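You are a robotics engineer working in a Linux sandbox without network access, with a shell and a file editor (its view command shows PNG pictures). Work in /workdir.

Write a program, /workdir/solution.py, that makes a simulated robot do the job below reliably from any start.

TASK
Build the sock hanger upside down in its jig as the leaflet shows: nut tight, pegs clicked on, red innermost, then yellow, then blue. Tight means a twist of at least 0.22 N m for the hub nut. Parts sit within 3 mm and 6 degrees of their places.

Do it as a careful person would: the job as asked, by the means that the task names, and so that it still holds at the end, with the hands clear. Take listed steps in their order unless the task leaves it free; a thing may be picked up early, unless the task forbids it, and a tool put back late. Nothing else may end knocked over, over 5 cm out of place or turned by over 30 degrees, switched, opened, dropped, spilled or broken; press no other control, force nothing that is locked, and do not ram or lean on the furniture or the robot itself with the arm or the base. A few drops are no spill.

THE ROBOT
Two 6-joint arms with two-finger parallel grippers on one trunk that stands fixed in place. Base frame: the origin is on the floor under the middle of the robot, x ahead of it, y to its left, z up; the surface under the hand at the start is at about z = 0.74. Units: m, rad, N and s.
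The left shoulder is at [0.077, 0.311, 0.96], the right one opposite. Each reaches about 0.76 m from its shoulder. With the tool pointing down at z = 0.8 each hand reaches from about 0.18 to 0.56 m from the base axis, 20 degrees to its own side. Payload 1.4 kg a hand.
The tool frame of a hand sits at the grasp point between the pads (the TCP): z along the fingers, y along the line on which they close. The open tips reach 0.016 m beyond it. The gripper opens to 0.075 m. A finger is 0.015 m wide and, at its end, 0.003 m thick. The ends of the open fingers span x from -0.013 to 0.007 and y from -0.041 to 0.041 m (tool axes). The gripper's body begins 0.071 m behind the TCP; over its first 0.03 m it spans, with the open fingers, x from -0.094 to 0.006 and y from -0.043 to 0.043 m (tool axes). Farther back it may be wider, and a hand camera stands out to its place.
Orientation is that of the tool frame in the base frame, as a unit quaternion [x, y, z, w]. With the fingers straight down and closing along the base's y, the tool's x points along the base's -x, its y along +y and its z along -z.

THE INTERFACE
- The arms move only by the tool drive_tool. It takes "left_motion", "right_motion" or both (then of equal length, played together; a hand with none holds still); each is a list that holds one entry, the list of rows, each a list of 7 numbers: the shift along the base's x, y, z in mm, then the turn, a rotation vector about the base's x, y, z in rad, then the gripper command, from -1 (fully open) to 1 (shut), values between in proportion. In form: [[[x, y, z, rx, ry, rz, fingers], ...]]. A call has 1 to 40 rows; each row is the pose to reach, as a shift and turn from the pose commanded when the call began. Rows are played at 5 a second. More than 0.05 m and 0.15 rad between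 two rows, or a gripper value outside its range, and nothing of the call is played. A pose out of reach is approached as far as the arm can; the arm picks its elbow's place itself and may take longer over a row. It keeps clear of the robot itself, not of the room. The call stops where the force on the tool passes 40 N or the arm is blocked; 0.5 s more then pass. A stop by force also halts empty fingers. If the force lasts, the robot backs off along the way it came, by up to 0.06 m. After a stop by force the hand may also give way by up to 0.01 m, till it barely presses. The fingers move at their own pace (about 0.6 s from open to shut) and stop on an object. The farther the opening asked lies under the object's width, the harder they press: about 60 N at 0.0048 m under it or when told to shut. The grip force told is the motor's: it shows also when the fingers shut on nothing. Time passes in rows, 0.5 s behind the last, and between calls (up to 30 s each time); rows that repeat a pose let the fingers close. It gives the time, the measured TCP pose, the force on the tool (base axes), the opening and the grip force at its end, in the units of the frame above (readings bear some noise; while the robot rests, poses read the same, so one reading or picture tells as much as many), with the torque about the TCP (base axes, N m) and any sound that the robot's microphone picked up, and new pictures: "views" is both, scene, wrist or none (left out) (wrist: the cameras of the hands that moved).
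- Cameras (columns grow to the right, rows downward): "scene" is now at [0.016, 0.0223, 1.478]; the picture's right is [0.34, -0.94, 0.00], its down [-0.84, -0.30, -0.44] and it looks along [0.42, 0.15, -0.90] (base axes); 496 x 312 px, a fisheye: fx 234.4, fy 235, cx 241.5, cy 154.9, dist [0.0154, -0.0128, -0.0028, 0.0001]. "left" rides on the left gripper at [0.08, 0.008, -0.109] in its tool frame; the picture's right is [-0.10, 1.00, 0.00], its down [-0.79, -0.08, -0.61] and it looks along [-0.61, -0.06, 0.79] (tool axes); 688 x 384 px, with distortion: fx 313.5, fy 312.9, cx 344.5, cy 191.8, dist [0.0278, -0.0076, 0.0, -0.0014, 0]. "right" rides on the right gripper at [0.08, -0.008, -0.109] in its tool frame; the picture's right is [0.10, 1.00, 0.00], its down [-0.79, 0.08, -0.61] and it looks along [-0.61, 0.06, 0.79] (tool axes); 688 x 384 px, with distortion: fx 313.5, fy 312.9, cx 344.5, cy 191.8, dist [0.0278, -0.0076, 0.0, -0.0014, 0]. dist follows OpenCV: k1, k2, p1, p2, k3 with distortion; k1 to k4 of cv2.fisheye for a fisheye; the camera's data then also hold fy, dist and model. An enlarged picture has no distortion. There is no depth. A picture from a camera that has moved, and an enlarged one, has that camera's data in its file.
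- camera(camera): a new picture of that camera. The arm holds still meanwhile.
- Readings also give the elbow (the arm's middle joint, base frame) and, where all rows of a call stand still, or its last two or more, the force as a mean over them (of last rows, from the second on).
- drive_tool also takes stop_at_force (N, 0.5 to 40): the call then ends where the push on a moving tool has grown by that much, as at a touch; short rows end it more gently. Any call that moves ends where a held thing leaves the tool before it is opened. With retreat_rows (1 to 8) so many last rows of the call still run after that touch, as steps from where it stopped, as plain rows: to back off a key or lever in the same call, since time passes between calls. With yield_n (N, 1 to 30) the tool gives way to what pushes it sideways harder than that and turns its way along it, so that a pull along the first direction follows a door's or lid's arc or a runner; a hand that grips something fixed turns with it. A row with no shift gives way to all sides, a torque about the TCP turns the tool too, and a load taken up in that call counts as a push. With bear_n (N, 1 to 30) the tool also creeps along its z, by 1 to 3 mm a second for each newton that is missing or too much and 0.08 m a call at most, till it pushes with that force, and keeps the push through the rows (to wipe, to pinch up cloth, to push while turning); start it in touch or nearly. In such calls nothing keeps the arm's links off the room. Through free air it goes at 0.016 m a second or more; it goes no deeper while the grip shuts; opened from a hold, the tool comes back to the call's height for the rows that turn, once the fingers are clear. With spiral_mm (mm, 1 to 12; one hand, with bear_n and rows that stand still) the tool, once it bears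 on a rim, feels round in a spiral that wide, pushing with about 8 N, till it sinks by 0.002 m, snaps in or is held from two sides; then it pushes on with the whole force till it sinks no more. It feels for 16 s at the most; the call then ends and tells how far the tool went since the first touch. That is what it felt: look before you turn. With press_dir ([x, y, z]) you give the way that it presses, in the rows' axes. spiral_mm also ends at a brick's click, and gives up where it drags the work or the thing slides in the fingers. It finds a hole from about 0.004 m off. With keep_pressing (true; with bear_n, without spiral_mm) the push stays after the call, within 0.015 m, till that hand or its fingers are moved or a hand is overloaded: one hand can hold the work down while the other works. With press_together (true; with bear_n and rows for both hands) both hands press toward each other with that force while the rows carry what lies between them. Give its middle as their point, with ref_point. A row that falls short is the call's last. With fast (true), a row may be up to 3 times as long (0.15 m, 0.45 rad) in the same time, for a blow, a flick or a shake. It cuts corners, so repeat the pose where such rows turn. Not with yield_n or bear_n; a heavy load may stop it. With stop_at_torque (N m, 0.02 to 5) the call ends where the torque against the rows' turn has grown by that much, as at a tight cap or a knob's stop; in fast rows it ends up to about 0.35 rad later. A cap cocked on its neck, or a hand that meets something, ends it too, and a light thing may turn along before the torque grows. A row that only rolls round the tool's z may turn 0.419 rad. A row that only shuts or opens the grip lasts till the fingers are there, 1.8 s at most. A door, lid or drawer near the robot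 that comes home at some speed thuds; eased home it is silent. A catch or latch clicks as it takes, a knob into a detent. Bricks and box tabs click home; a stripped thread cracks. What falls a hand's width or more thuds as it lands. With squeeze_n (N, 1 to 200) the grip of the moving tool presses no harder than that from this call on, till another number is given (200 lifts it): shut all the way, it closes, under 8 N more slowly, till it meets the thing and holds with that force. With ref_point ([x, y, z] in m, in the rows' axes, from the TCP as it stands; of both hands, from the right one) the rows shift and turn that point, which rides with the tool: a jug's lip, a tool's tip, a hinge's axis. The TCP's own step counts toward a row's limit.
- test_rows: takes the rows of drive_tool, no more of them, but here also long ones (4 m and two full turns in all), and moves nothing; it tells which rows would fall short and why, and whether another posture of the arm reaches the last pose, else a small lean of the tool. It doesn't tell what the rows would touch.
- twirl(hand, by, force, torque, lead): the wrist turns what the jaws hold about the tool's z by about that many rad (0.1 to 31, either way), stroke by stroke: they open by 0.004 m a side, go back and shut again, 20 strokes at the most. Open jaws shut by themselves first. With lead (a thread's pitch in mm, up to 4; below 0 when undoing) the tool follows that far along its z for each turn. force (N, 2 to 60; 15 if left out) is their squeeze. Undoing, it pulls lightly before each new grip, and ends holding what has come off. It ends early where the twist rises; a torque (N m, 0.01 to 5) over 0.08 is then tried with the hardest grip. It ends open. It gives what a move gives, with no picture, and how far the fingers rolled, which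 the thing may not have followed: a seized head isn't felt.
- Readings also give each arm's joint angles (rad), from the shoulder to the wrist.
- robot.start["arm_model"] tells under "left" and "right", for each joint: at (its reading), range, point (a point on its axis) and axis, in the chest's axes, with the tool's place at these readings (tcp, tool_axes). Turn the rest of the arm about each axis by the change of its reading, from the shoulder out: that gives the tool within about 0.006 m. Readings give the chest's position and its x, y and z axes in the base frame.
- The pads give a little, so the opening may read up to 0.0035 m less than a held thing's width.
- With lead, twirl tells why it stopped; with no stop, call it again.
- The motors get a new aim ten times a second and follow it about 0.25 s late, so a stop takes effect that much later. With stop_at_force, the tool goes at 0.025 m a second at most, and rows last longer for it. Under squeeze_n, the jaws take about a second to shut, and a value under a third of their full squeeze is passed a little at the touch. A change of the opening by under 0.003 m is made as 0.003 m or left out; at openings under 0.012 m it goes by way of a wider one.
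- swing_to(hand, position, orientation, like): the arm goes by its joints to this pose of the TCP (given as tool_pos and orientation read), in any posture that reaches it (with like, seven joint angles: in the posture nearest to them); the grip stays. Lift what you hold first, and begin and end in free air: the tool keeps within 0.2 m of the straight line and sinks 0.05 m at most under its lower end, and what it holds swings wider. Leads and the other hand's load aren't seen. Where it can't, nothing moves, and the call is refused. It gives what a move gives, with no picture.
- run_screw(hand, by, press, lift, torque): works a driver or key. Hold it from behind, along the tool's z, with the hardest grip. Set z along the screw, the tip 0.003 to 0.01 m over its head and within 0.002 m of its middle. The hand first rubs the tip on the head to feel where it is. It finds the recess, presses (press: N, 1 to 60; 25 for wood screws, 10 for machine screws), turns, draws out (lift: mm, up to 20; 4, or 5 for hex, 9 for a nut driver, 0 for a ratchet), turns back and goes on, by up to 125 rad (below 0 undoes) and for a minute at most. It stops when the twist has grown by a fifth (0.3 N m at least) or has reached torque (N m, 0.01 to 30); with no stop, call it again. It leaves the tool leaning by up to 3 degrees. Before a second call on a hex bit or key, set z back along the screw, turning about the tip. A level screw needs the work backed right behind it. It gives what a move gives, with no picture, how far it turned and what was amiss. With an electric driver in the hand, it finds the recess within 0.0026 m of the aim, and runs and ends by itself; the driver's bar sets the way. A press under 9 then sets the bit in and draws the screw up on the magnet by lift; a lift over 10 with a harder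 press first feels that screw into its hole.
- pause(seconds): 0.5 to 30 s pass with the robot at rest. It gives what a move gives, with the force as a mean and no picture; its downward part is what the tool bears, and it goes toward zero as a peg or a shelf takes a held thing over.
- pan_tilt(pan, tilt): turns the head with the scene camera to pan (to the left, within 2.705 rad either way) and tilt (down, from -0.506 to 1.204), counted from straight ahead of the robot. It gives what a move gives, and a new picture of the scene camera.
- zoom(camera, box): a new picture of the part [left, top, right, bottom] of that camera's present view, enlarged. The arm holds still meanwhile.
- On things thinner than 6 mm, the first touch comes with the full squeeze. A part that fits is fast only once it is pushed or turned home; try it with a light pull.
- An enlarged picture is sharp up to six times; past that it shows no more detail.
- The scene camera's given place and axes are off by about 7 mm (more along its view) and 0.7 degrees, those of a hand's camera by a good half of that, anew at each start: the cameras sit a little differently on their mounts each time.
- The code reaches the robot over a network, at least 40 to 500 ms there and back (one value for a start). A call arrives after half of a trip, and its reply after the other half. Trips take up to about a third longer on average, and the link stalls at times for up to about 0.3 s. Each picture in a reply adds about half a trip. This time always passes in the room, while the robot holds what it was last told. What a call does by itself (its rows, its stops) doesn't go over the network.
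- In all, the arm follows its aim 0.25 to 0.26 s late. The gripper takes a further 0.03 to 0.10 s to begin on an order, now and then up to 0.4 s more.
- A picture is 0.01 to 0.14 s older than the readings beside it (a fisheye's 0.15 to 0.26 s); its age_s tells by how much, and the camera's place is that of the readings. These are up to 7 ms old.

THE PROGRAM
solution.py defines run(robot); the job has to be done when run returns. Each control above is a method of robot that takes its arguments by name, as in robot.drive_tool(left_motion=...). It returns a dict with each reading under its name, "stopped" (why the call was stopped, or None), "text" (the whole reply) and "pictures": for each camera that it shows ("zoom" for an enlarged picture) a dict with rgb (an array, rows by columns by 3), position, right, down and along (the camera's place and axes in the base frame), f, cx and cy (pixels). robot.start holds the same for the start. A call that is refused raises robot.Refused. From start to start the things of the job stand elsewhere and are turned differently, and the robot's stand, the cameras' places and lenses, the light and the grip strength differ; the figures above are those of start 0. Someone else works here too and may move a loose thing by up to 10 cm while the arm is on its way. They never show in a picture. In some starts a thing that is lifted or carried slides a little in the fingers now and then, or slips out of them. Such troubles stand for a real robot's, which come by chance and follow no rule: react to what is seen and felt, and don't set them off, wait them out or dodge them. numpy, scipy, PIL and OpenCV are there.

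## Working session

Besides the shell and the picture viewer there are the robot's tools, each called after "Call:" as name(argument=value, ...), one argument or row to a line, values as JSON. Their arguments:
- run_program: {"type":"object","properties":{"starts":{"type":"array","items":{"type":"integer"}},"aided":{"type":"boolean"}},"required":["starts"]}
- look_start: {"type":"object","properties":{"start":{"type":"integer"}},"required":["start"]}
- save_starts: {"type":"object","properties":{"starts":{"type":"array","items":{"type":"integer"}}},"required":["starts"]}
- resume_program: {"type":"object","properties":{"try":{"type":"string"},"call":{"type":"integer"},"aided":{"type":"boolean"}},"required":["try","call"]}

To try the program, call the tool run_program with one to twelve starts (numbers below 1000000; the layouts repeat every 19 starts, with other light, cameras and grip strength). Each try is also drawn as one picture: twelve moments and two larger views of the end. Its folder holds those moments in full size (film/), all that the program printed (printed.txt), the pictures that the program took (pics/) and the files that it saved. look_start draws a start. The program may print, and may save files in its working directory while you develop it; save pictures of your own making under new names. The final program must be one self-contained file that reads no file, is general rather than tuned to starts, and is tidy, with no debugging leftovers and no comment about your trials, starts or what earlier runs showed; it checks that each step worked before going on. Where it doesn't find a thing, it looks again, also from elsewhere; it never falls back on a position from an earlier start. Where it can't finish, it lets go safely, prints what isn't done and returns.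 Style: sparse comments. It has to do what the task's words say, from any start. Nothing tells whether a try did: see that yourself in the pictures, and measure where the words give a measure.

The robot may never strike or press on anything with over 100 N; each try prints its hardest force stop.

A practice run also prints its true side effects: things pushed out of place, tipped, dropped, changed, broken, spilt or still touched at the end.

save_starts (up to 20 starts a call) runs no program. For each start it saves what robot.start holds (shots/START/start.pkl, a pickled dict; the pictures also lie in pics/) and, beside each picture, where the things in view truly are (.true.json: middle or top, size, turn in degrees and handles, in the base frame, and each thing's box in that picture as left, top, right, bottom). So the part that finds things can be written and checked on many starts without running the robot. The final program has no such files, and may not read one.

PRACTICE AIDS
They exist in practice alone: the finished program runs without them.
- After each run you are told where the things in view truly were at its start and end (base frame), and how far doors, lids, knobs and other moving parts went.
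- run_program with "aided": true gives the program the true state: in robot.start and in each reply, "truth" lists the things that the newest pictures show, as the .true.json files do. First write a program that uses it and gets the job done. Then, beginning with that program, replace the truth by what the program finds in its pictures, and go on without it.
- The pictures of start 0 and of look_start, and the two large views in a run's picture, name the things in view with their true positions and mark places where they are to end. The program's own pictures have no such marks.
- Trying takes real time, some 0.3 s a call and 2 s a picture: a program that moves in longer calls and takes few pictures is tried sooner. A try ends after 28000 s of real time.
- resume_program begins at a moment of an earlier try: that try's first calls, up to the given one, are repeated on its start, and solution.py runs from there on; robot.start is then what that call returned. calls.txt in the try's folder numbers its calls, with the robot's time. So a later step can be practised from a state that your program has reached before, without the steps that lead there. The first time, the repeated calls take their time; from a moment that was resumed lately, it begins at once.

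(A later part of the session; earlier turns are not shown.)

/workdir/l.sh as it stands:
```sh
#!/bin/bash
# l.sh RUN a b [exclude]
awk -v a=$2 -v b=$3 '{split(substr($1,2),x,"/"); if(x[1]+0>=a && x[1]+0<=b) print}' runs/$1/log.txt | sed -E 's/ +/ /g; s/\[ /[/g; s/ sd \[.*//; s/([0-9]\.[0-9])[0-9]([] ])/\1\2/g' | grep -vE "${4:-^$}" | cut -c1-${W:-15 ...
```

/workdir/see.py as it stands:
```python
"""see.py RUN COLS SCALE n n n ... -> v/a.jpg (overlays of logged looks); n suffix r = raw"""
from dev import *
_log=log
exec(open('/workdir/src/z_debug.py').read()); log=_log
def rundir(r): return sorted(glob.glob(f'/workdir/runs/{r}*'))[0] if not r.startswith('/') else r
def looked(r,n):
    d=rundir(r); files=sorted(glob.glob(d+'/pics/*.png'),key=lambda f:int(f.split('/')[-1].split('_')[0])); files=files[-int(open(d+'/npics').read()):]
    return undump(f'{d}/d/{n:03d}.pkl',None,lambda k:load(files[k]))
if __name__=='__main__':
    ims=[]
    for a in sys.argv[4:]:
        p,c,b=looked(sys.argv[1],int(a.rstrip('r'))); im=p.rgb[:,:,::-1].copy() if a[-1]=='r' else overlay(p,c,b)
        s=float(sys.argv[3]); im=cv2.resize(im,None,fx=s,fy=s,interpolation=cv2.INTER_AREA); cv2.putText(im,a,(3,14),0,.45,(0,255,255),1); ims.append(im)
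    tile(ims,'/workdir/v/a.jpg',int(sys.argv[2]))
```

View /workdir/v/a.jpg

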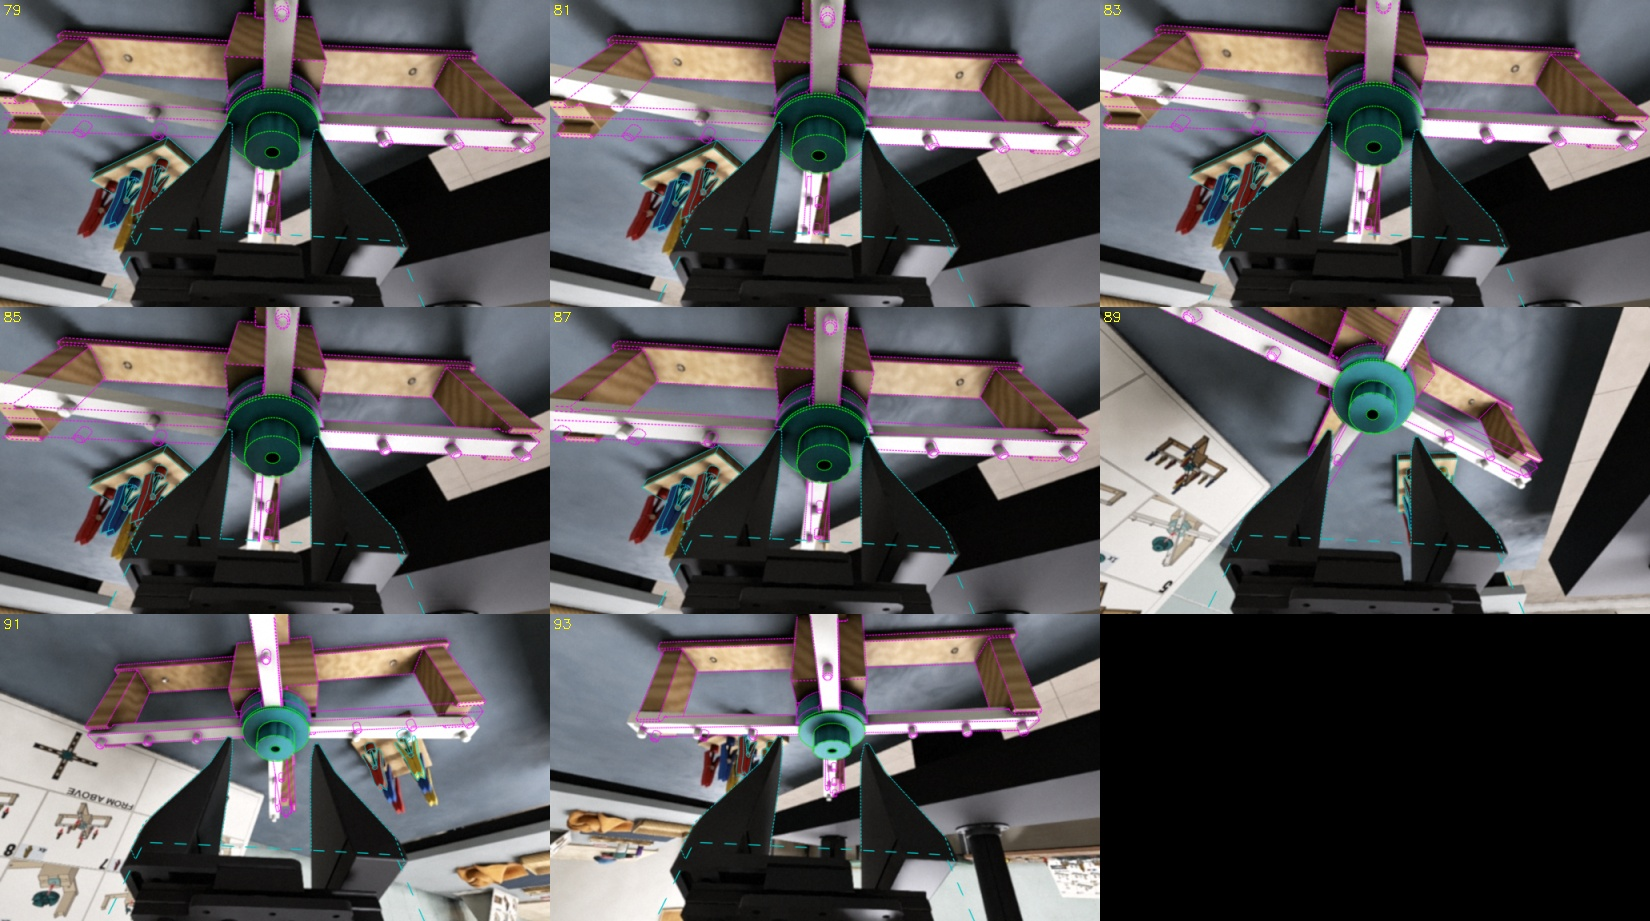

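```bash
cd /workdir && ./l.sh 033_start12 240 340 "CREPT|twist" ; ./l.sh 033_start12 362 500 "CREPT|twist"
```

```text
[241/66] look [-0.5 -0.1 -0.4 0.0 -0.1 0.0] 0.76/121 0.76/579 0 [0.0 -0.4 0.0 0. -0. 0.0]
[242/67] down [-0.2 -1.5 0.1 0.0 0.0 0.2]
[246/67] look [0.0 -0.0 0.0 0.0 0.0 -0.0] 0.82/124 0.77/417 0 [-0.0 -0.2 0.0 -0. 0. 0.0]
[246/68] at grasp [0.8 0.1 0.1 -0.4 0.3 0.0] 3
[247/68] gripped 29.0 [-0.7 -0. -0.1 0. -0.3 -0. ]
[251/68] look [0.3 0.9 -0.6 0.2 -0.0 0.0] 0.59/55 0.78/446 0.74/59 0.75/388 0.76/406 0.82/97 0.79/448 0.71/306 2 [0.0 -0.1 0. 0.0 -0. -0. ] [0.0 -1.1 
[251/70] held [0.0 -0.0 0.2 0.1 0.0 0.0]
[253/70] aim [10.6 -11.2 33.3 0.0 0.1 -0.3] -> [-0.4 -0.7 -0.1 -0.4 -0.1 -2.4] 1
[255/70] look [-0. 0. -0.0 -0.0 -0.0 -0.0] 0.00/0 0.75/205 0.81/76 0.81/295 0.75/286 0.73/87 0.80/565 0.72/379 0 [0. 0. 0. 0. 0. 0.] [-0. -0.0 0.0 -0.
[255/72] held [-0.0 0.1 0. 0.1 0.0 0.0]
[256/72] aim [-0.6 -0.7 2.1 -0.3 0.0 -2.4] -> [0.0 0.3 -1.8 -0.2 -0.6 -3.3] 1
[257/72] sunk [-0.6 0.0 7.2 0.5 -1.1 -3.2] [-6.7 -7.1 -0.9]
[258/72] pressed 2 [-0.9 0.6 7.2 0.4 0.4 0.0] [7. 6.9 3.9]
[263/72] stroke 180 opening 0.0292 [-0.1 -0.8 -0.4 0.1 0.1 -0. ]
[268/72] look [0.5 0.0 -0.9 0.0 -0.1 0.0] 0.70/456 0.37/1447 3 [3.9 -0. 0.5 -0.7 1.6 0.1]
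[268/74] nut z 7.2 
[271/74] stroke 180 opening 0.0292 [-2.0 -3.3 1.4 -0.4 0.4 0. ]
[277/74] stroke 180 opening 0.0304 [-2.1 -0.3 -3.9 0.1 0.5 -0. ]
[283/74] stroke 180 opening 0.0312 [-2.3 0.2 -3.7 0.1 0.6 -0. ]
[288/74] look [0.6 -0.4 -0.8 -0.0 -0.0 -0.0] 0.70/427 0.51/1402 2 [-0.9 -1.0 -0.1 -0.1 0.6 0.0]
[288/76] nut z 5.1 
[291/76] stroke 180 opening 0.0314 [-0.8 0.8 -3.5 0.0 0.3 -0. ]
[297/76] stroke 180 opening 0.0316 [-1.0 1.8 -3.4 0.3 0.1 -0. ]
[303/76] stroke 180 opening 0.0312 [-0.5 1.4 -3.0 0.2 0.3 -0. ]
[308/76] look [0.3 -0.4 -0.6 -0.0 -0.0 0.0] 0.69/429 0.50/1422 2 [-0.2 0.3 -0.2 -0.5 0.4 -0.1]
[308/78] nut z 3.0 
[311/78] stroke 180 opening 0.0304 [-0.4 1.8 -3.2 0.0 0.5 -0. ]
[317/78] stroke 180 opening 0.0292 [-1.3 0.5 -3.1 0.1 0.4 -0. ]
[323/78] stroke 180 opening 0.0308 [-0.7 -0.3 -3.0 -0.0 0.4 0. ]
[328/78] look [0.3 -0.6 -0.5 -0.1 -0.1 0.0] 0.67/428 0.49/1407 2 [-0.1 -0.1 0.0 -0.1 0.2 0.1]
[328/80] nut z 1.2 
[330/80] TEXT drive_tool ['stopped in row 15 (right hand): the torque grew by the amount asked; the commanded pose is now the measured one']
[330/80] STOP stopped in row 15 (right hand): the torque grew by the amount asked; the commanded pose is now the measured one []
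[331/80] stroke 55 opening 0.0312 [0.2 0.7 -2.7 0.4 -0.4 0. ]
[336/80] look [0.6 -0.8 -0.8 -0.0 -0.1 0.1] 0.69/426 0.48/1423 3 [0.0 0.2 0.4 -0.3 0.6 -0.1]
[336/82] nut z 1.0 
[366/82] TEXT drive_tool ['stopped in row 21 (right hand): the torque grew by the amount asked; the commanded pose is now the measured one']
[366/82] STOP stopped in row 21 (right hand): the torque grew by the amount asked; the commanded pose is now the measured one []
[367/82] stroke 86 opening 0.0296 [0.0 2.5 -2.9 0.8 -0.2 0. ]
[372/82] look [-0.2 1.5 -0.1 0.1 -0.0 -0.0] 0.67/445 0.53/1395 2 [0.3 -1.3 1.3 0.4 0.7 0.0]
[372/84] nut z 1.7 
[399/84] stroke 68 opening 0.0296 [1.1 1.0 3.5 -0.2 0.3 0. ]
[404/84] TEXT drive_tool ['stopped in row 3 (right hand): the torque grew by the amount asked; the commanded pose is now the measured one']
[404/84] STOP stopped in row 3 (right hand): the torque grew by the amount asked; the commanded pose is now the measured one []
[405/84] stroke 10 opening 0.0312 [0.1 0.0 -3.2 -0.0 -0.2 -0. ]
[410/84] look [0.2 1.3 -0.9 0.2 -0.0 0.0] 0.63/437 0.52/1422 2 [0.3 -0.1 0.9 0.5 1.1 -0.2]
[410/86] nut z 2.0 
[437/86] stroke 68 opening 0.0308 [2.9 1.0 2.1 -0.1 0.1 0. ]
[442/86] TEXT drive_tool ['stopped in row 3 (right hand): the torque grew by the amount asked; the commanded pose is now the measured one']
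[442/86] STOP stopped in row 3 (right hand): the torque grew by the amount asked; the commanded pose is now the measured one []
[443/86] stroke 6 opening 0.0294 [2.4 3.7 -1. 0.4 -0.7 0. ]
[448/86] look [0.1 -0.8 -1.2 0.0 -0.1 0.0] 0.67/408 0.46/1430 11 [-3.3 1.5 1.8 2.0 -0.1 0.0]
[448/88] nut z 3.2 
[480/88] look [0.0 -0.5 0.3 0.0 0.1 0.1 ] 0.68/457 0.43/1344 2 [0.7 0.3 3.7 -1.4 1.3 1.4]
[480/90] PLACED nut [0.7 0.3 3.7 -1.4 1.3 1.4] 0.6 457 
[483/90] look [-0.3 -0.3 0.2 0.0 -0.0 0. ] 0.72/331 0.41/1497 2 [0.1 0.3 3.5 -1.4 1.5 0.3 ]
[483/92] PLACED nut [0.1 0.3 3.5 -1.4 1.5 0.3 ] 0.7 331 
[486/92] look [-1.6 -2.0 -0.3 0.0 -0. -0.3 ] 0.76/309 0.36/1434 3 [0.1 0.1 2.1 -1.7 1.3 0.1]
[486/94] PLACED nut [0.1 0.1 2.1 -1.7 1.3 0.1] 0.7 309 
[486/94] SAVED 486 call 486 sim 954.6 real 2239 cpu 84
[486/94] MOUNT red peg right from [384.3 -342.8] to [430.0 -60.7] costs 0.4 0.2 at [-0. 2.0 62.7] tilt 15
[489/94] look [-0.0 -0.0 -0.0 0.0 0. 0. ] 0.77/359 0.00/0 0 [0.7 -0.8 0.0 -0.0 0.0 -0.2]
[490/95] down [0.2 -2.0 0.8 0.1 0.1 -0.7]
[492/95] look [0.1 0.1 -0.2 0.0 0.0 0.0] 0.77/548 0.00/0 0 [-0.4 -0.5 -0.0 -0.0 -0.0 0.1]
[492/96] at grasp [-0.2 1.2 -0.7 -0.5 0.2 0.4] 1
[493/96] gripped 13.6 [-0.0 -0. 0.7 0. -0.2 -0. ]
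[496/96] look [0.1 -0.1 0.4 0.0 0.1 -0.1] 0.00/0 0.71/50 0.14/118 0.28/21 0.23/70 0.68/152 0.48/110 0.75/317 0.76/130 2 [0. 0. 0. 0. 0. 0.] [0.7 0.4 0
[496/97] held [-1.0 -0.2 -0.0 -0.2 0.9 -0.0]
[497/97] aim [-0.7 4.4 13.9 -0.2 1.2 0.2] -> [0.6 -1.1 0.6 -0.3 -0.0 -0.2] 0
[499/97] look [0.1 0.0 0.0 -0.0 -0.1 0.0] 0.00/0 0.72/143 0.16/113 0.73/37 0.22/115 0.74/475 0.46/312 0.77/584 0.79/354 2 [0. 0. 0. 0. 0. 0.] [0.7 0.4
[499/99] held [-0.2 0.5 0.5 0.0 0.4 -0.1]
[500/99] aim [1.2 -0.4 3.1 -0.2 0.4 -0.4] -> [-0.5 -0.1 1.1 0.0 0.7 -0.6] 1
```

```bash
cd /workdir && python3 see.py 033_start12 2 1.0 69 71 73 75 && W=400 ./l.sh 033_start12 251 268 && sed -n 255,272p runs/033_start12/calls.txt | cut -c1-200
```

```text
[251/68] look [0.3 0.9 -0.6 0.2 -0.0 0.0] 0.59/55 0.78/446 0.74/59 0.75/388 0.76/406 0.82/97 0.79/448 0.71/306 2 [0.0 -0.1 0. 0.0 -0. -0. ] [0.0 -1.1 -0.0 -0.2 0.0 -0.7] [-0.6 -0.1 -0.0 0.0 -0.0 0.0] [0.5 0.3 -0.0 -0.0 -0.0 -0.4] [0.6 -0.6 -0.0 0.1 -0.0 0.4] [1.1 -0.0 -0.0 -0. -0.0 -0. ]
[251/70] held [0.0 -0.0 0.2 0.1 0.0 0.0]
[253/70] aim [10.6 -11.2 33.3 0.0 0.1 -0.3] -> [-0.4 -0.7 -0.1 -0.4 -0.1 -2.4] 1
[255/70] look [-0. 0. -0.0 -0.0 -0.0 -0.0] 0.00/0 0.75/205 0.81/76 0.81/295 0.75/286 0.73/87 0.80/565 0.72/379 0 [0. 0. 0. 0. 0. 0.] [-0. -0.0 0.0 -0.1 0.0 0.0] [-0.0 0. -0. 0.0 0. -0. ] [0.0 -0.0 -0. -0.0 -0.0 0.0] [0.0 -0.0 -0.0 0.0 -0.0 -0.0] [0.0 0.0 0.0 -0. 0. 0.0]
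[255/72] held [-0.0 0.1 0. 0.1 0.0 0.0]
[256/72] aim [-0.6 -0.7 2.1 -0.3 0.0 -2.4] -> [0.0 0.3 -1.8 -0.2 -0.6 -3.3] 1
[257/72] sunk [-0.6 0.0 7.2 0.5 -1.1 -3.2] [-6.7 -7.1 -0.9]
[258/72] pressed 2 [-0.9 0.6 7.2 0.4 0.4 0.0] [7. 6.9 3.9]
[263/72] stroke 180 opening 0.0292 [-0.1 -0.8 -0.4 0.1 0.1 -0. ]
[268/72] look [0.5 0.0 -0.9 0.0 -0.1 0.0] 0.70/456 0.37/1447 3 [3.9 -0. 0.5 -0.7 1.6 0.1]
[268/74] nut z 7.2 
255 463.2 s zoom
256 464.8 s drive_tool
257 466.6 s drive_tool
258 468.6 s drive_tool
259 469.6 s drive_tool
260 470.8 s drive_tool
261 473.1 s drive_tool
262 487.0 s drive_tool
263 488.1 s drive_tool
264 489.1 s drive_tool
265 490.3 s drive_tool
266 498.8 s drive_tool
267 498.8 s camera
268 498.9 s zoom
269 502.0 s drive_tool
270 514.6 s drive_tool
271 515.8 s drive_tool
272 516.8 s drive_tool
```

View /workdir/v/a.jpg

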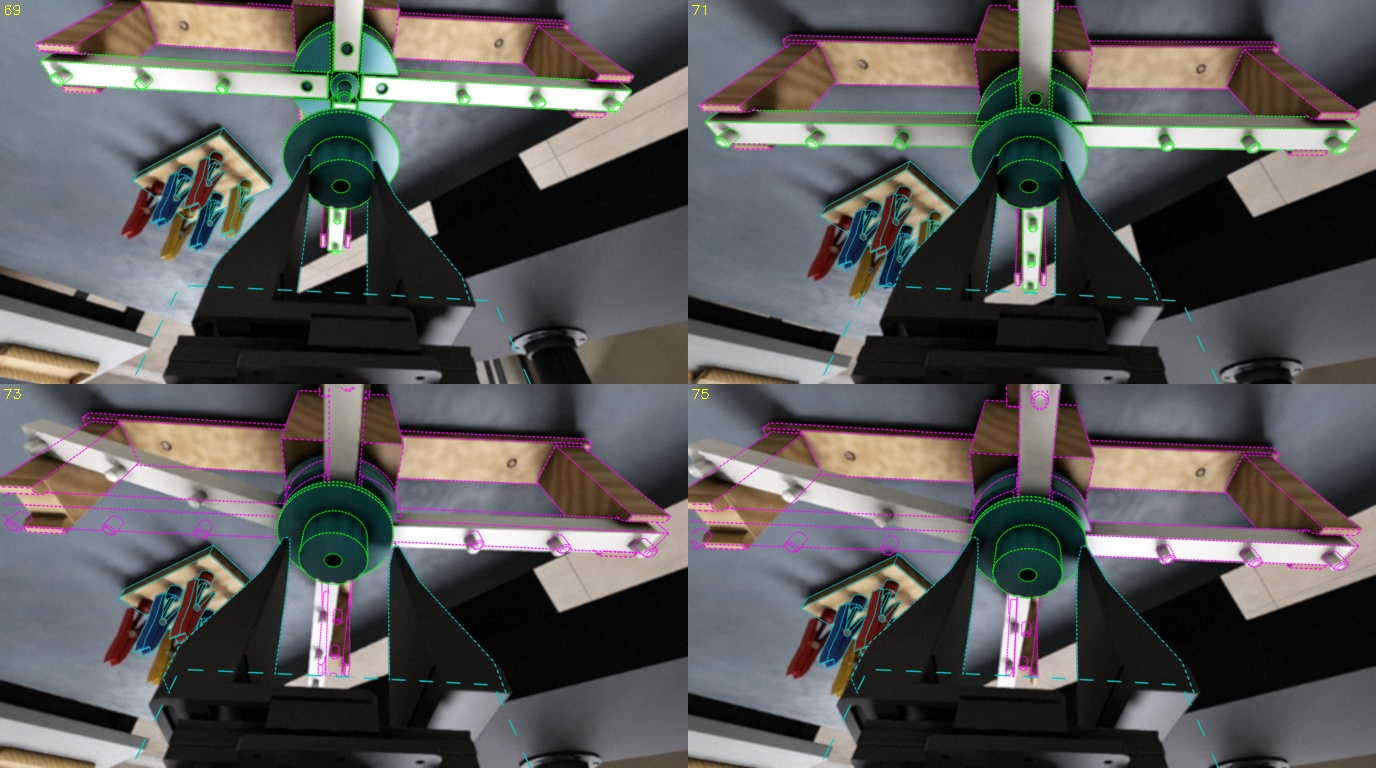

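```bash
cd /workdir && cat src/z_debug.py build.py; ls t; ls runs/033_start12 | head -40; cat t/x.py
```

```text
import pickle,json,time,os
np.set_printoptions(precision=2, suppress=True, linewidth=200)
def mmdeg(v): return np.round(np.array(v)/np.repeat([MM,DEG],3),2)
CAP=[7800]; DROPS={}; SHOWN=[0]; ROBOT=[None]; T_REAL=time.time()
def overlay(picture,camera,bodies):
    im=picture.rgb[:,:,::-1].copy()
    ws=[b.weight for b in bodies]
    for b in bodies: b.weight=1
    for b,e,w in zip(bodies,edge_points(picture,camera,bodies),ws):
        b.weight=w
        if not len(e): continue
        M=b.in_camera(camera); d=e[:,3:6]*e[:,6:]*.25
        for p,q in zip(picture.project(apply(M,e[:,:3]-d)),picture.project(apply(M,e[:,:3]+d))):
            cv2.line(im,tuple((p*16).astype(int)),tuple((q*16).astype(int)),(0,255,0) if b.cov is not None else (255,0,255) if w else (200,200,0),1,cv2.LINE_AA,4)
    return im
def _ids():
    ids={id(m):k for k,m in dict(JIG=JIG,HOOK=HOOK,HUB=HUB,ARM=ARM,NUT=NUT,PEG=PEG,RACK=RACK,PALM=PALM).items()}
    ids.update({id(m):f'F{k}' for k,m in FINGERS.items()})
    ids.update({id(k):'K'+n for n,k in KINDS.items()})
    return ids
def dump(o,path):
    ids=_ids()
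    class P(pickle.Pickler):
        def persistent_id(s,o):
            if isinstance(o,type) and globals().get(o.__name__) is o and o.__module__==Job.__module__: return 'C'+o.__name__
            if isinstance(o,Counted): return 'ROBOT0'
            if isinstance(o,Picture): return 'P%d'%getattr(o,'index',-1)
            if isinstance(o,dict) and 'pictures' in o: return 'D%f'%o.get('clock',0)
            return ids.get(id(o))
    with open(path,'wb') as f: P(f).dump(o)
def undump(path,robot=None,pic=lambda k:k):
    class U(pickle.Unpickler):
        def persistent_load(s,k):
            if k=='ROBOT0': return robot
            if k in globals(): return globals()[k]
            return KINDS[k[1:]] if k[0]=='K' else FINGERS[int(k[1:])] if k[0]=='F' else pic(int(k[1:])) if k[0]=='P' else {'clock':float(k[1:])} if k[0]=='D' else globals()[k[1:]]
    return U(open(path,'rb')).load()
def show(picture,camera,bodies,name):
    SHOWN[0]+=1
    os.makedirs('d',exist_ok=True)
    dump((picture,camera,bodies),f'd/{SHOWN[0]:03d}.pkl')
def log(*a):
    with open('log.txt','a') as f: print(f'[{ROBOT[0].calls if ROBOT[0] else 0}/{SHOWN[0]}]',*a,file=f)
def trace(hand,steps,options):
    with open('trace.txt','a') as f: print(json.dumps(dict(call=ROBOT[0].calls,side=hand.side,aims=np.round(steps[-4:],4).tolist(),n=len(steps),q0=hand.before.round(4).tolist(),q=hand.q.round(4).tolist(),f=hand.force.tolist(),tq=hand.reply[hand.side+'_wrist_torque'],grip=hand.grip,op=hand.opening,t=hand.reply['clock'],o=str(options),held=hand.held.name if hand.held else '',by=__import__('sys')._getframe(2).f_code.co_name)),file=f)
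def truth(thing=None,near=None):
    L=[t for t in ROBOT[0].truth if thing is None or thing.name.split()[-1] in t['name'].split()[-1]]
    if not L: return ''
    c=apply(thing.T,thing.model.centre) if near is None else near
    t=min(L,key=lambda t:np.linalg.norm(t['centre']-c)); return f"TRUE {t['centre']} yaw {t['yaw']} tilt {t['tilt']} mine {np.round(c*1000,1)}"
def save(job,name):
    dump(job,f'state_{name}.pkl'); log('SAVED',name,'call',job.robot.calls,'sim',job.robot.clock,'real',round(time.time()-T_REAL),'cpu',round(time.process_time()))
def restore(robot,path):
    job=undump(path,robot); job.robot=robot
    for h in job.hands: h.robot=robot
    return job
class Counted:
    def __init__(s,r,calls=0): s.r=r; s.calls=calls; s.start=r.start; s.Refused=r.Refused; s.truth=[]; s.clock=0; s.pics=0; ROBOT[0]=s
    def __getattr__(s,k):
        f=getattr(s.r,k)
        def g(**a):
            if time.time()-T_REAL>CAP[0]: CAP[0]+=400; raise Hopeless('debug time cap')
            x=f(**a); s.calls+=1; s.clock=x.get('clock',s.clock)
            if x.get('truth'): s.truth=x['truth']['things'] if isinstance(x['truth'],dict) else x['truth']
            for p in x.get('pictures',{}).values(): p['index']=s.pics; s.pics+=1; open('npics','w').write(str(s.pics))
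            t=[l for l in x.get('text','').split('\n') if l and not l.startswith(('clock','left_','right_','chest','head','left joints','right joints'))]
            if t and k not in ('camera','zoom','pan_tilt'): log('    TEXT',k,t)
            return x
        return g
def show_survey(survey,things):
    im=overlay(survey.view,survey.camera,[Body(t.model,t.T) for t in things])
    cv2.imwrite(f'survey_{ROBOT[0].calls}.jpg',im)
def last_look(job):
    job.robot.pan_tilt(pan=0.0,tilt=1.05)
    p=Picture(job.robot.camera(camera='scene')['pictures']['scene']); u,v=p.project(apply(inv(p.told),job.jig.T[:3,3]+.11*UP))[0].astype(int).tolist()
    cv2.imwrite('end.jpg',job.robot.zoom(camera='scene',box=[u-65,v-60,u+65,v+60])['pictures']['zoom']['rgb'][:,:,::-1])
    save(job,'end')
def keep_views(kind,views,spot):
    dump((kind,[(v.pictures,v.camera,v.hiders,v.evidence.astype(np.float16),v.ray,v.marks) for v in views],spot),f'views_{ROBOT[0].calls}.pkl')
def mishap(job,hand):
    thing=hand.held; plan=DROPS.get(thing.name)
    if not plan or getattr(thing,'seen_by_test',0) or (thing.model is PEG and lean_of(thing.T)>.1) or (thing.model is PEG and thing.T[2,3]<TABLE+.008): return
    if not plan.pop(0): return
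    rng=np.random.default_rng(job.robot.calls)
    job.back_off(hand,np.r_[rng.normal(0,.004,2),rng.uniform(0,.045)])
    log('TESTDROP',thing.name,hand.tool()[:3,3]/MM)
    hand.held=None; hand.set_grip(min(FULL_OPEN,thing.grasp.width+.008)); job.back_off(hand,.04*UP)
    raise Lost('test drop')
import glob,sys,re
src=''.join(open(f).read() for f in sorted(glob.glob('src/[a-y]_*.py')))
if 'final' in sys.argv:
    src=''.join(l for l in src.splitlines(True) if '# DEBUG' not in l)
else:
    src+='\n'+open('src/z_debug.py').read()
    for a in sys.argv[1:]: src+='\n'+open(a).read()
open('solution.py','w').write(src)
body.py
drops.py
r.py
res_031_start41.pkl
res_031_start45.pkl
res_031_start46.pkl
res_031_start47.pkl
res_031_start48.pkl
res_031_start49.pkl
res_031_start50.pkl
res_031_start53.pkl
res_031_start56.pkl
res_032_start57.pkl
res_032_start58.pkl
res_032_start59.pkl
res_032_start60.pkl
res_032_start61.pkl
res_032_start62.pkl
res_032_start63.pkl
res_032_start70.pkl
res_032_start71.pkl
res_032_start72.pkl
res_032_start73.pkl
res_032_start74.pkl
t1.py
t2.py
t3.py
x.py
calls.txt
d
end.jpg
film
film.png
log.txt
npics
pics
printed.txt
solution.py
state_1003.pkl
state_110.pkl
state_1202.pkl
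state_132.pkl
state_1355.pkl
state_156.pkl
state_187.pkl
state_217.pkl
state_230.pkl
state_36.pkl
state_486.pkl
state_506.pkl
state_533.pkl
state_63.pkl
state_659.pkl
state_70.pkl
state_753.pkl
state_870.pkl
state_end.pkl
survey_1018.jpg
survey_1216.jpg
survey_1369.jpg
survey_236.jpg
survey_673.jpg
survey_76.jpg
survey_884.jpg
trace.txt
views_1027.pkl
views_1378.pkl
_PLANS={1.7399: {'hook': [1], 'red peg': [1]}, 1.5508: {'hub': [1], 'yellow peg': [0, 1]}, 1.7189: {'nut': [1], 'blue peg': [1]}, 1.5461: {'arm': [0, 1], 'red peg': [0, 0, 1]}, 1.7194: {'hook': [1], 'hub': [1], 'nut': [1]}, 1.7439: {'nut': [1], 'yellow peg': [1], 'blue peg': [0, 0, 0, 1]}, 1.7207: {'arm': [1], 'red peg': [0, 1]}, 1.7186: {'hub': [1], 'red peg': [1]}, 1.7177: {'nut': [1], 'yellow peg': [0, 0, 1]}, 1.7123: {'hook': [1], 'blue peg': [0, 1]}, 1.7082: {'arm': [0, 0, 1], 'yellow peg': [0, 0, 0, 1]}, 1.4369: {'hub': [1], 'arm': [0, 0, 0, 1], 'blue peg': [0, 0, 1]}}
_run=run
def run(robot):
    DROPS.update(_PLANS.get(round(sum(robot.start['left_tool_pos']),4),{}))
    _run(robot)
```

```bash
cd /workdir && cat src/d_hand.py src/b_parts.py
```

```text
# ---------------------------------------------------------------- an arm with its hand and camera

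JOINTS = [0, 1, 3, 4, 5, 6]
STIFFNESS = np.array([80., 80., 80., 10., 10., 10.])
JOINT_LEVERS = np.array([.45, .45, .35, .28, .25, .22])
PARKED = np.array([-1.3, 0.09, 1.6, 1.42, np.pi / 2, 0])
SUBSETS = [np.array([k >> j & 1 for j in range(6)], bool) for k in range(64)]
FULL_OPEN = 0.075
SHORT = 'out of reach'


class Trouble(Exception):
    pass


class Lost(Trouble):
    """A thing is not where it should be."""


class Hopeless(Exception):
    """Trying again would not help."""


class Chain:
    """The arm's geometry as its motors read it."""

    def __init__(self, start, side):
        m = start['arm_model'][side]
        chest = pose(start['chest position'], Rotation.from_matrix(np.array(start['chest axes']).T).as_matrix())
        self.at = np.array(m['at'])[JOINTS]
        self.low, self.high = np.array(m['range'])[JOINTS].T
        self.points = apply(chest, np.array(m['point'])[JOINTS])
        self.axes = unit(np.array(m['axis'])[JOINTS] @ chest[:3, :3].T)
        self.tool = chest @ pose(m['tcp'], Rotation.from_matrix(np.array(m['tool_axes']).T).as_matrix())

    def forward(self, q):
        """The tool's pose, and each joint's point and axis."""
        R, t = np.eye(3), np.zeros(3)
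        points, axes = np.empty((6, 3)), np.empty((6, 3))
        for k, (p, a) in enumerate(zip(self.points, self.axes)):
            points[k], axes[k] = R @ p + t, R @ a
            R = R @ cv2.Rodrigues(a * (q[k] - self.at[k]))[0]
            t = points[k] - R @ p
        return pose(t, R) @ self.tool, points, axes

    def jacobian(self, q, point=None):
        T, points, axes = self.forward(q)
        return T, np.vstack([np.cross(axes, (T[:3, 3] if point is None else point) - points).T, axes.T])

    def inverse(self, goal, seed=None):
        if seed is None:
            away, now = goal[:3, 3] - 0.17 * goal[:3, 2] - self.points[0], np.cross(self.axes[1], UP)
            swing = wrap(np.arctan2(away[1], away[0]) - np.arctan2(now[1], now[0]))
            seed = np.array([self.at[0] + swing * self.axes[0, 2], 0.6, 1.2, 0.9, np.pi / 2, 0])
            T, _, axes = self.forward(seed)
            seed[5] = np.arctan2(np.cross(T[:3, 1], goal[:3, 1]) @ axes[5], T[:3, 1] @ goal[:3, 1])
        q, scale = np.array(seed, float), np.repeat([1, 0.2], 3)
        for _ in range(25):
            T, J = self.jacobian(q)
            miss = scale * np.r_[goal[:3, 3] - T[:3, 3], cv2.Rodrigues(goal[:3, :3] @ T[:3, :3].T)[0][:, 0]]
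            if np.abs(miss).max() < 2e-5:
                q[5] = wrap(q[5])
                return q
            J = J * scale[:, None]
            step = np.linalg.solve(J.T @ J + 1e-6 * np.eye(6), J.T @ miss)
            q += step * min(1, 0.5 / np.abs(step).max())
        return None

    def slack(self, q):
        """How far the joints are from their ends, and the arm from full stretch."""
        return min((q - self.low).min(), (self.high - q).min(), q[2] - 0.33)


def stretch(q):
    return np.clip((0.8 - q[2]) / 0.3, 0, 1)


class Hand:
    # The calibration: joint offsets, their local changes, play, sag, the camera's mount, the base, offsets near full stretch.
    OFFSET, LOCAL, PLAY, SAG, MOUNT, BASE, FAR = (slice(k, k + 6) for k in range(0, 42, 6))
    LOCAL_SD = 0.002

    def __init__(self, robot, side):
        self.robot, self.side = robot, side
        self.chain = Chain(robot.start, side)
        self.x = np.zeros(42)
        self.x[self.PLAY] = 0.002
        self.P = np.diag(np.r_[0.012, 0.015, 0.015, 0.045, 0.04, 0.04, [self.LOCAL_SD] * 6, [0.002] * 6, [0.04] * 6,
                               [0.001] * 3, [0.008] * 3, 0.013, 0.01, 0.004, 0.004, 0.006, 0.012, [0.008] * 6] ** 2)
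        self.side_of_play = np.zeros(6)
        self.lead = np.array([[7, 24, 14, 16, 14, 13], [-7, -23, -21, -15, -14, -14]]) * 1e-3
        self.q, self.snaps = self.chain.at.copy(), 0
        self.read(robot.start)
        self.aim = self.q.copy()
        self.grip, self.held = -1.0, None
        first = Picture(robot.start['pictures'][side])
        self.optics = np.array([first.w, first.h]), first.f, first.c
        self.lens = self.told_lens = inv(self.reading) @ first.told

    def read(self, reply):
        side = self.side
        self.reply = reply  # DEBUG
        self.snaps += 'snap' in reply['text']
        self.opening = reply[side + '_opening']
        self.force = np.array(reply[side + '_force'])  # DEBUG
        self.arrive(pose(reply[side + '_tool_pos'], Rotation.from_quat(reply[side + '_orientation']).as_matrix()),
                    np.array(reply[side + '_joint angles'])[JOINTS])

    def arrive(self, reading, q):
        """Takes over a reading of the tool, with the coarser one of the joints."""
        T, J = self.chain.jacobian(q)
        miss = np.r_[reading[:3, 3] - T[:3, 3], rotvec(reading @ inv(T))]
        weight = np.repeat([30., 0.7], 3)
        self.reading, self.before = reading, self.q
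        self.q = q + np.linalg.solve((J.T * weight) @ J + np.eye(6), (J.T * weight) @ miss)
        moved = self.q - self.before
        self.side_of_play = np.clip(self.side_of_play - moved / 0.003, -1, 1)
        keep = np.ones(len(self.x))
        keep[self.LOCAL] = np.exp(-np.abs(moved) / 0.1 - np.abs(moved).max() / 0.5 - 0.02)
        self.x *= keep
        self.P = self.P * np.outer(keep, keep) + np.diag((1 - keep ** 2) * self.LOCAL_SD ** 2)

    def moments(self, q):
        T, points, axes = self.chain.forward(q)
        return (np.cross(apply(T, [-0.04, 0, -0.09]) - points, -UP) * axes).sum(1)

    def bent(self, q):
        x = self.x
        return x[self.OFFSET] + x[self.LOCAL] + x[self.PLAY] * self.side_of_play + x[self.SAG] * self.moments(q) + x[self.FAR] * stretch(q)

    def flange(self):
        return self.lens @ twist(self.x[self.MOUNT]) @ inv(self.lens)

    def tool(self, q=None):
        """Where the fingers truly are."""
        q = self.q if q is None else q
        return twist(self.x[self.BASE]) @ self.chain.forward(q + self.bent(q))[0] @ self.flange()

    def solve(self, goal, seed=None, slack=0.04):
        q = self.chain.inverse(inv(twist(self.x[self.BASE])) @ goal @ inv(self.flange()), seed)
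        if q is None:
            return None
        q = q - self.bent(q - self.bent(q))
        return q if self.chain.slack(q) >= slack else None

    def camera(self):
        """The camera's pose, and its derivatives by the calibration."""
        T = self.tool() @ self.lens
        _, points, axes = self.chain.forward(self.q + self.bent(self.q))
        into = adjoint(inv(T))
        J = into @ np.vstack([np.cross(points, axes).T, axes.T])
        return T, np.hstack([J, J, J * self.side_of_play, J * self.moments(self.q), np.eye(6), into, J * stretch(self.q)])

    def camera_spread(self):
        H = self.camera()[1]
        return H @ self.P @ H.T + spread(0.1, 0.1, 0.1, 0.02, 0.02, 0.02)

    def learn(self, seen, cov):
        """Takes over a camera pose that was fitted with camera_spread() as its prior."""
        prior = self.camera_spread()
        gain = self.P @ self.camera()[1].T @ np.linalg.inv(prior)
        for _ in range(3):
            self.x += gain @ untwist(inv(self.camera()[0]) @ seen)
        self.P -= gain @ (prior - cov) @ gain.T
        self.P = (self.P + self.P.T) / 2

    def parts(self, opening=None):
        half = (self.opening if opening is None else opening) / 2
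        return [(FINGERS[s], shift(y=s * half)) for s in (1, -1)] + [(PALM, np.eye(4))]

    def picture(self, around=None, zoom=1.0):
        """The whole view once the arm has settled, or an enlargement around a point of the camera's frame."""
        if around is None:
            for _ in range(3):
                picture = Picture(self.robot.camera(camera=self.side)['pictures'][self.side])
                reading = picture.told @ inv(self.told_lens)
                crept = untwist(inv(self.reading) @ reading)
                if np.linalg.norm(crept[:3]) < 0.65 * MM:
                    self.told_lens = twist(0.15 * crept) @ self.told_lens
                    break
                log('  CREPT', mmdeg(crept))  # DEBUG
                self.arrive(reading, self.q)
            return picture
        size, f, c = self.optics
        half = size / 2 / zoom
        centre = np.clip(around[:2] / around[2] * f + c, half, size - half)
        corners = [int(v) for v in (*np.ceil(centre - half), *(centre + half))]
        return Picture(self.robot.zoom(camera=self.side, box=corners)['pictures']['zoom'])

    # ------------------------------------------------------------ moving

    def play(self, aims, **options):
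        """Plays joint aims as rows; returns why the robot stopped, or None."""
        steps, last, T0 = [], self.aim, self.chain.forward(self.aim)[0]
        for q in aims:
            q = np.clip(q, self.chain.low + 0.004, self.chain.high - 0.004)
            T = self.chain.forward(q)[0]
            n = 1 + int(max(np.linalg.norm(T[:3, 3] - T0[:3, 3]) / 0.044, np.linalg.norm(rotvec(T @ inv(T0))) / 0.135))
            steps += [last + (q - last) * (k + 1) / n for k in range(n)]
            last, T0 = q, T
        for k in range(0, len(steps), 40):
            T0 = self.chain.forward(self.aim)[0]
            poses = [self.chain.forward(q)[0] for q in steps[k:k + 40]]
            rows = [[*((T[:3, 3] - T0[:3, 3]) / MM).tolist(), *rotvec(T @ inv(T0)).tolist(), self.grip] for T in poses]
            reply = self.robot.drive_tool(**{self.side + '_motion': [rows]}, views='none', **options)
            self.read(reply)
            self.aim = steps[k:k + 40][-1]
            trace(self, steps[k:k + 40], options)  # DEBUG
            if reply['stopped'] or SHORT in reply['text']:
                log('STOP', reply['stopped'], [l for l in reply['text'].split('\n') if 'reach' in l])  # DEBUG
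                self.rest_here()
                self.check_load()
                return reply['stopped'] or SHORT
            self.check_load()
        return None

    def check_load(self):
        if self.held and self.opening < min(self.held.grasp.width / 3, 5 * MM):
            name, self.held = self.held.name, None
            raise Lost(f'the {name} slipped out of the fingers')

    def rest_here(self):
        """A stop of either arm leaves both with aims of their own; this gives one a known aim again."""
        self.aim = np.clip(self.q, self.chain.low + 0.01, self.chain.high - 0.01)
        T = self.chain.forward(self.aim)[0]
        try:
            self.read(self.robot.swing_to(hand=self.side, position=T[:3, 3].tolist(), like=np.insert(self.aim, 2, 0).tolist(),
                                          orientation=Rotation.from_matrix(T[:3, :3]).as_quat().tolist()))
        except self.robot.Refused:
            log('swing refused')  # DEBUG
            pass

    def leading(self, way):
        """What to add to an aim so that friction lets the joints arrive: they go the way given, or stay."""
        return np.where(way > 0, self.lead[0], np.where(way < 0, self.lead[1], self.lead.mean(0)))

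    def follow(self, path, pace=0.035, push=None, **options):
        """Goes along joint way points, pace metres to a row, slower at both ends; a push at the TCP lasts."""
        path = np.array([self.q] + list(path))
        length = np.r_[0, np.cumsum(np.linalg.norm(np.diff(path, axis=0) * JOINT_LEVERS, axis=1) + 1e-9)]
        n = max(2, int(np.ceil(length[-1] / pace)) + 2)
        speed = np.minimum(np.minimum(np.arange(n) + 1.5, np.arange(n)[::-1] + 1.0), 3)
        at = np.cumsum(speed) / speed.sum() * length[-1]
        qs = np.array([np.interp(at, length, column) for column in path.T]).T
        aims, way, anchor = [], np.zeros(6), self.q.copy()
        for q in qs:
            going = np.abs(q - anchor) > 0.003
            way[going], anchor[going] = np.sign(q - anchor)[going], q[going]
            aims.append(q + self.leading(way) + (0 if push is None else self.pressing(q, self.tool(q)[:3, 3], push)))
        if push is not None:
            return self.play(aims + aims[-1:], **options)
        stopped = self.play(aims + [aims[-1], qs[-1] + self.leading(0 * way)], **options)
        if stopped == SHORT and np.linalg.norm((qs[-1] - self.q) * JOINT_LEVERS) < 0.012:
            return None
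        if not stopped and length[-1] > 0.06:
            sure = np.abs(qs[-1] - qs[-3]) > 0.01
            for j in np.flatnonzero(sure):
                self.lead[int(way[j] < 0), j] += 0.25 * np.clip(qs[-1, j] - self.q[j], -0.008, 0.008)
        return stopped

    def line(self, *goals, step=0.01):
        """Joint way points of straight moves of the tool, or None."""
        q, path = self.q, []
        for start, goal in zip((self.tool(),) + goals, goals):
            change = untwist(inv(start) @ goal)
            n = 1 + int(max(np.linalg.norm(change[:3]) / step, np.linalg.norm(change[3:]) / 0.1))
            for k in range(n):
                q = self.solve(start @ twist(change * (k + 1) / n), q, slack=-0.02)
                if q is None:
                    return None
                path.append(q)
        return path

    def shifted(self, q, by):
        """A joint pose with the tool shifted by about so much; it may lean differently."""
        goal, weight = self.chain.forward(q)[0][:3, 3] + by, np.repeat([1, 0.02], 3)[:, None]
        for part in (0.5, 1, 1):
            T, J = self.chain.jacobian(q)
            q = q + part * np.linalg.solve(J.T @ (J * weight) + 0.003 * np.eye(6), J[:3].T @ (goal - T[:3, 3]))
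            q = np.clip(q, self.chain.low + 0.02, self.chain.high - 0.02)
        return q

    def align(self, point, goal, tolerance, tries=14):
        """Brings a frame that rides on the tool to the goal, moving the fewest joints that will do.

        The tolerances are mm along, and degrees about, the goal's axes."""
        scale = 1 / (np.array(tolerance) * np.repeat([MM, DEG], 3))
        scatter = np.array([1.2, 4, 4, 2, 1.5, 1.5]) * 1e-3
        extra = np.zeros((2, 6))
        for attempt in range(tries + 1):
            T = self.tool() @ point
            miss = -untwist(inv(goal) @ T) * scale
            if np.abs(miss).max() < 1 or attempt == tries:
                break
            J = self.chain.jacobian(self.q + self.bent(self.q), apply(inv(twist(self.x[self.BASE])), T[:3, 3]))[1]
            J = np.vstack([goal[:3, :3].T @ J[:3], goal[:3, :3].T @ J[3:]]) * scale[:, None]
            best = None
            for subset in SUBSETS[1:]:
                A = J[:, subset]
                change = np.linalg.solve(A.T @ A + 100 * np.eye(subset.sum()), A.T @ miss)
                cost = ((miss - A @ change) ** 2).sum() + ((A * scatter[subset]) ** 2).sum() * 0.35
                if best is None or cost < best[0]:
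                    best = cost, subset, change
            change = np.zeros(6)
            change[best[1]] = best[2]
            way, down = np.sign(change), (change < 0) * 1
            slack = np.abs(self.x[self.PLAY] * (self.side_of_play + way))
            aim = self.q + change + way * slack
            push = self.leading(way) + way * extra[down, range(6)]
            rest = self.leading(0 * way)
            settling = 3 if self.q[2] < 1 else 1
            if self.play([aim + rest + 0.8 * (push - rest), aim + push, aim + push] + [aim + rest] * settling):
                return False
            short = np.clip((aim - self.q) * way, -0.004, 0.004)
            stuck = best[1] & (np.abs(self.q - self.before) < 0.0006)
            extra[down, range(6)] += np.where(stuck, 0.12 * np.abs(push - rest), 0.5 * short)
            extra = np.minimum(extra, 0.012)
        self.nudges = attempt  # DEBUG
        return np.abs(miss).max() < 1.5

    def sinking(self, point):
        """The way that a point goes, for each metre that it sinks, when only the shoulder moves; and the shoulder's turn."""
        way = self.chain.jacobian(self.q + self.bent(self.q), apply(inv(twist(self.x[self.BASE])), point))[1][:3, 1]
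        return way / -way[2], 1 / -way[2]

    def pressing(self, q, point, force):
        """What to add to an aim so that the arm pushes with a force at a point."""
        J = self.chain.jacobian(q + self.bent(q), apply(inv(twist(self.x[self.BASE])), point))[1]
        return J[:3].T @ force / STIFFNESS

    def relax(self):
        self.play([self.q + self.leading(np.zeros(6))] * 2)

    def push(self, goal, point, force, rows=5, hold=2):
        """Goes straight to the goal while a push at a point grows to the force; the push lasts."""
        path = self.line(goal, step=0.004)
        if path is None:
            raise Trouble('a pose is out of reach')
        change = path[-1] - self.q
        lead = self.leading(np.where(np.abs(change) > 0.004, change, 0))
        first, load = self.aim - self.q, self.pressing(path[-1], point, force)
        qs = np.array([self.q] + path)
        aims = []
        for part in np.linspace(0, 1, max(rows, len(path)) + 1)[1:]:
            q = np.array([np.interp(part, np.linspace(0, 1, len(qs)), column) for column in qs.T])
            aims.append(q + lead + (first - lead) * (1 - part) ** 2 + load * part)
        return self.play(aims + aims[-1:] * hold)

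    def set_grip(self, opening, **options):
        self.grip = float(np.clip(1 - 2 * opening / FULL_OPEN, -1, 1))
        return self.play([self.aim] * 2, **options)


# ---------------------------------------------------------------- the parts (in mm, z up from their feet)

def jig_model():
    solids = [box(-175, 175, -15.9, 15.9, 0, 9), box(-15.9, 15.9, -175, 175, 0, 9), box(-38, 38, -30, 30, 0, 9)]
    for q in (0, 2):
        cheek = prism([(4.15, 9), (30, 9), (30, 78), (6.5, 78), (4.15, 74.8)], 0, -38, 38)
        solids += [spun(s, q) for s in (cheek, box(28.9, 38, -4.15, 4.15, 9, 74.8), box(-11.6, 11.6, 20.1, 30, 78, 83))]
    rail = np.array([(8.1, 86.5), (13.85, 86.5), (13.85, 95), (10.35, 95), (8.1, 90.9)])
    for q in range(4):
        solids.append(spun(box(150.4, 170, -13.85, 13.85, 9, 86.5), q))
        solids += [spun(prism(rail * [s, 1], 0, 150.4, 170), q) for s in (1, -1)]
    return Model(solids, step=3)


def hook_model():
    b = np.arange(12) * np.pi / 6
    rings = [np.c_[(24 + 3.45 * np.cos(b)) * np.sin(t), 3.45 * np.sin(b), -36 + (24 + 3.45 * np.cos(b)) * np.cos(t)]
             for t in np.linspace(0.41, 5.23, 14)]
    bend = np.vstack([rings[0], np.c_[np.zeros(12), 3.45 * np.sin(b), -11.8 + 3.45 * np.cos(b)]])
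    solids = [box(-13.6, 13.6, -13.6, 13.6, 0, 4.8), lathe([(4, 4.8), (4, 32), (3, 33)], n=16),
              lathe([(3.45, 0), (3.45, -14.3)], n=16), bend] + [np.vstack(rings[i:i + 2]) for i in range(13)]
    return Model(solids, step=2)


def hub_model():
    def sector(w, z):
        a = np.linspace(np.arcsin(w / 32), np.arccos(w / 32), 7)
        return np.r_[np.c_[32 * np.cos(a), 32 * np.sin(a), np.full(7, z)], [[w, w, z]]]

    solids = [lathe([(32, 0), (32, 4)], n=48), lathe([(8.6, 4), (8.6, 15.1)])]
    for q in range(4):
        solids.append(spun(np.vstack([sector(7.6, 4), sector(7.6, 13), sector(8.95, 15.1)]), q))
        solids.append(spun(lathe([(3, 4), (3, 13.1), (2.1, 14)], HUB_PIN, 0, 12), q))
    return Model(solids, [(circle(4.55, 15.1), UP)], step=2)


def arm_model():
    solids = [box(-80, 80, -7, 7, 0, 12)] + [lathe([(2.95, 12), (2.95, 20.2), (2.2, 21)], x, 0, 12) for x in STUDS]
    return Model(solids, [(circle(3.45, 12, ARM_HOLE, 0, 16), UP)], step=2)


def nut_model():
    solids = [lathe([(29, 0), (29, 3)], n=48), lathe([(16, 3), (16, 20)], n=32)]
    return Model(solids, [(circle(4.2, 20), UP)], step=2)


def peg_model():
    solids = [lathe([(6.9, 0), (6.9, 12.3)], n=16), box(-1.5, 1.5, -2.8, 2.8, 12.3, 44.2)]
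    for q in (0, 2):
        solids.append(spun(prism([(9.5, 16.8), (12.3, 16.8), (7.3, 44.2), (1.3, 44.2)], 1, -5.9, 5.9), q))
        solids.append(spun(prism([(0, 44.2), (7.3, 44.2), (6.35, 66), (3.95, 74.1), (0, 69.8)], 1, -5.9, 5.9), q))
    solids.append(lathe([(3.25, -6.35), (3.25, 6.35)], n=12)[:, [0, 2, 1]] + [0, 0, 43.3])
    return Model([s * 1.008 for s in solids], step=2)


def finger_model(side):
    levels = [(16, 5.9, -4.7, 0, 2.8), (4.3, 6, -15.2, 0, 4.8), (-11, 6.1, -29, 0.8, 7.5), (-25, 6, -41.6, 1.7, 13.2),
              (-39.7, 6, -56.3, 1.6, 19.4), (-51, 6.2, -89.4, 2.1, 23.8), (-60.4, 3.2, -91.7, 2.5, 25.1)]
    cuts = [box(back, front, side * inner, side * outer, z, z)[::2] for z, front, back, inner, outer in levels]
    return Model([np.vstack(cuts[k:k + 2]) for k in range(len(cuts) - 1)], step=2, dark=True)


STUDS, ARM_HOLE, HUB_PIN = (-20, 25, 70), -68, 22
JIG, HOOK, HUB, ARM, NUT, PEG = jig_model(), hook_model(), hub_model(), arm_model(), nut_model(), peg_model()
RACK = Model([box(-41.8, 41.8, -65.8, 65.8, 0, 14)], step=3)
RACK_PLACES = [shift(x * 22.5 * MM, y * 44 * MM, 14 * MM) for x in (-1, 1) for y in (-1, 0, 1)]
FINGERS = {1: finger_model(1), -1: finger_model(-1)}
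PALM = Model([box(-94, 7, -45, 45, -85, -60), lathe([(31, -85), (31, -175)], -44, 0, 12),
              box(-94, -70, -20, 20, -103, -85)], step=8)
TRUNK = np.array([[(-90, -450, 795), (160, 450, 857)], [(-90, -80, 700), (95, 80, 1600)],
                  [(-90, 245, 862), (115, 355, 1010)], [(-90, -355, 862), (115, -245, 1010)]]) * MM
LEDGE = Model([box(-90, 160, -420, 420, 860, 872)], step=100)
```

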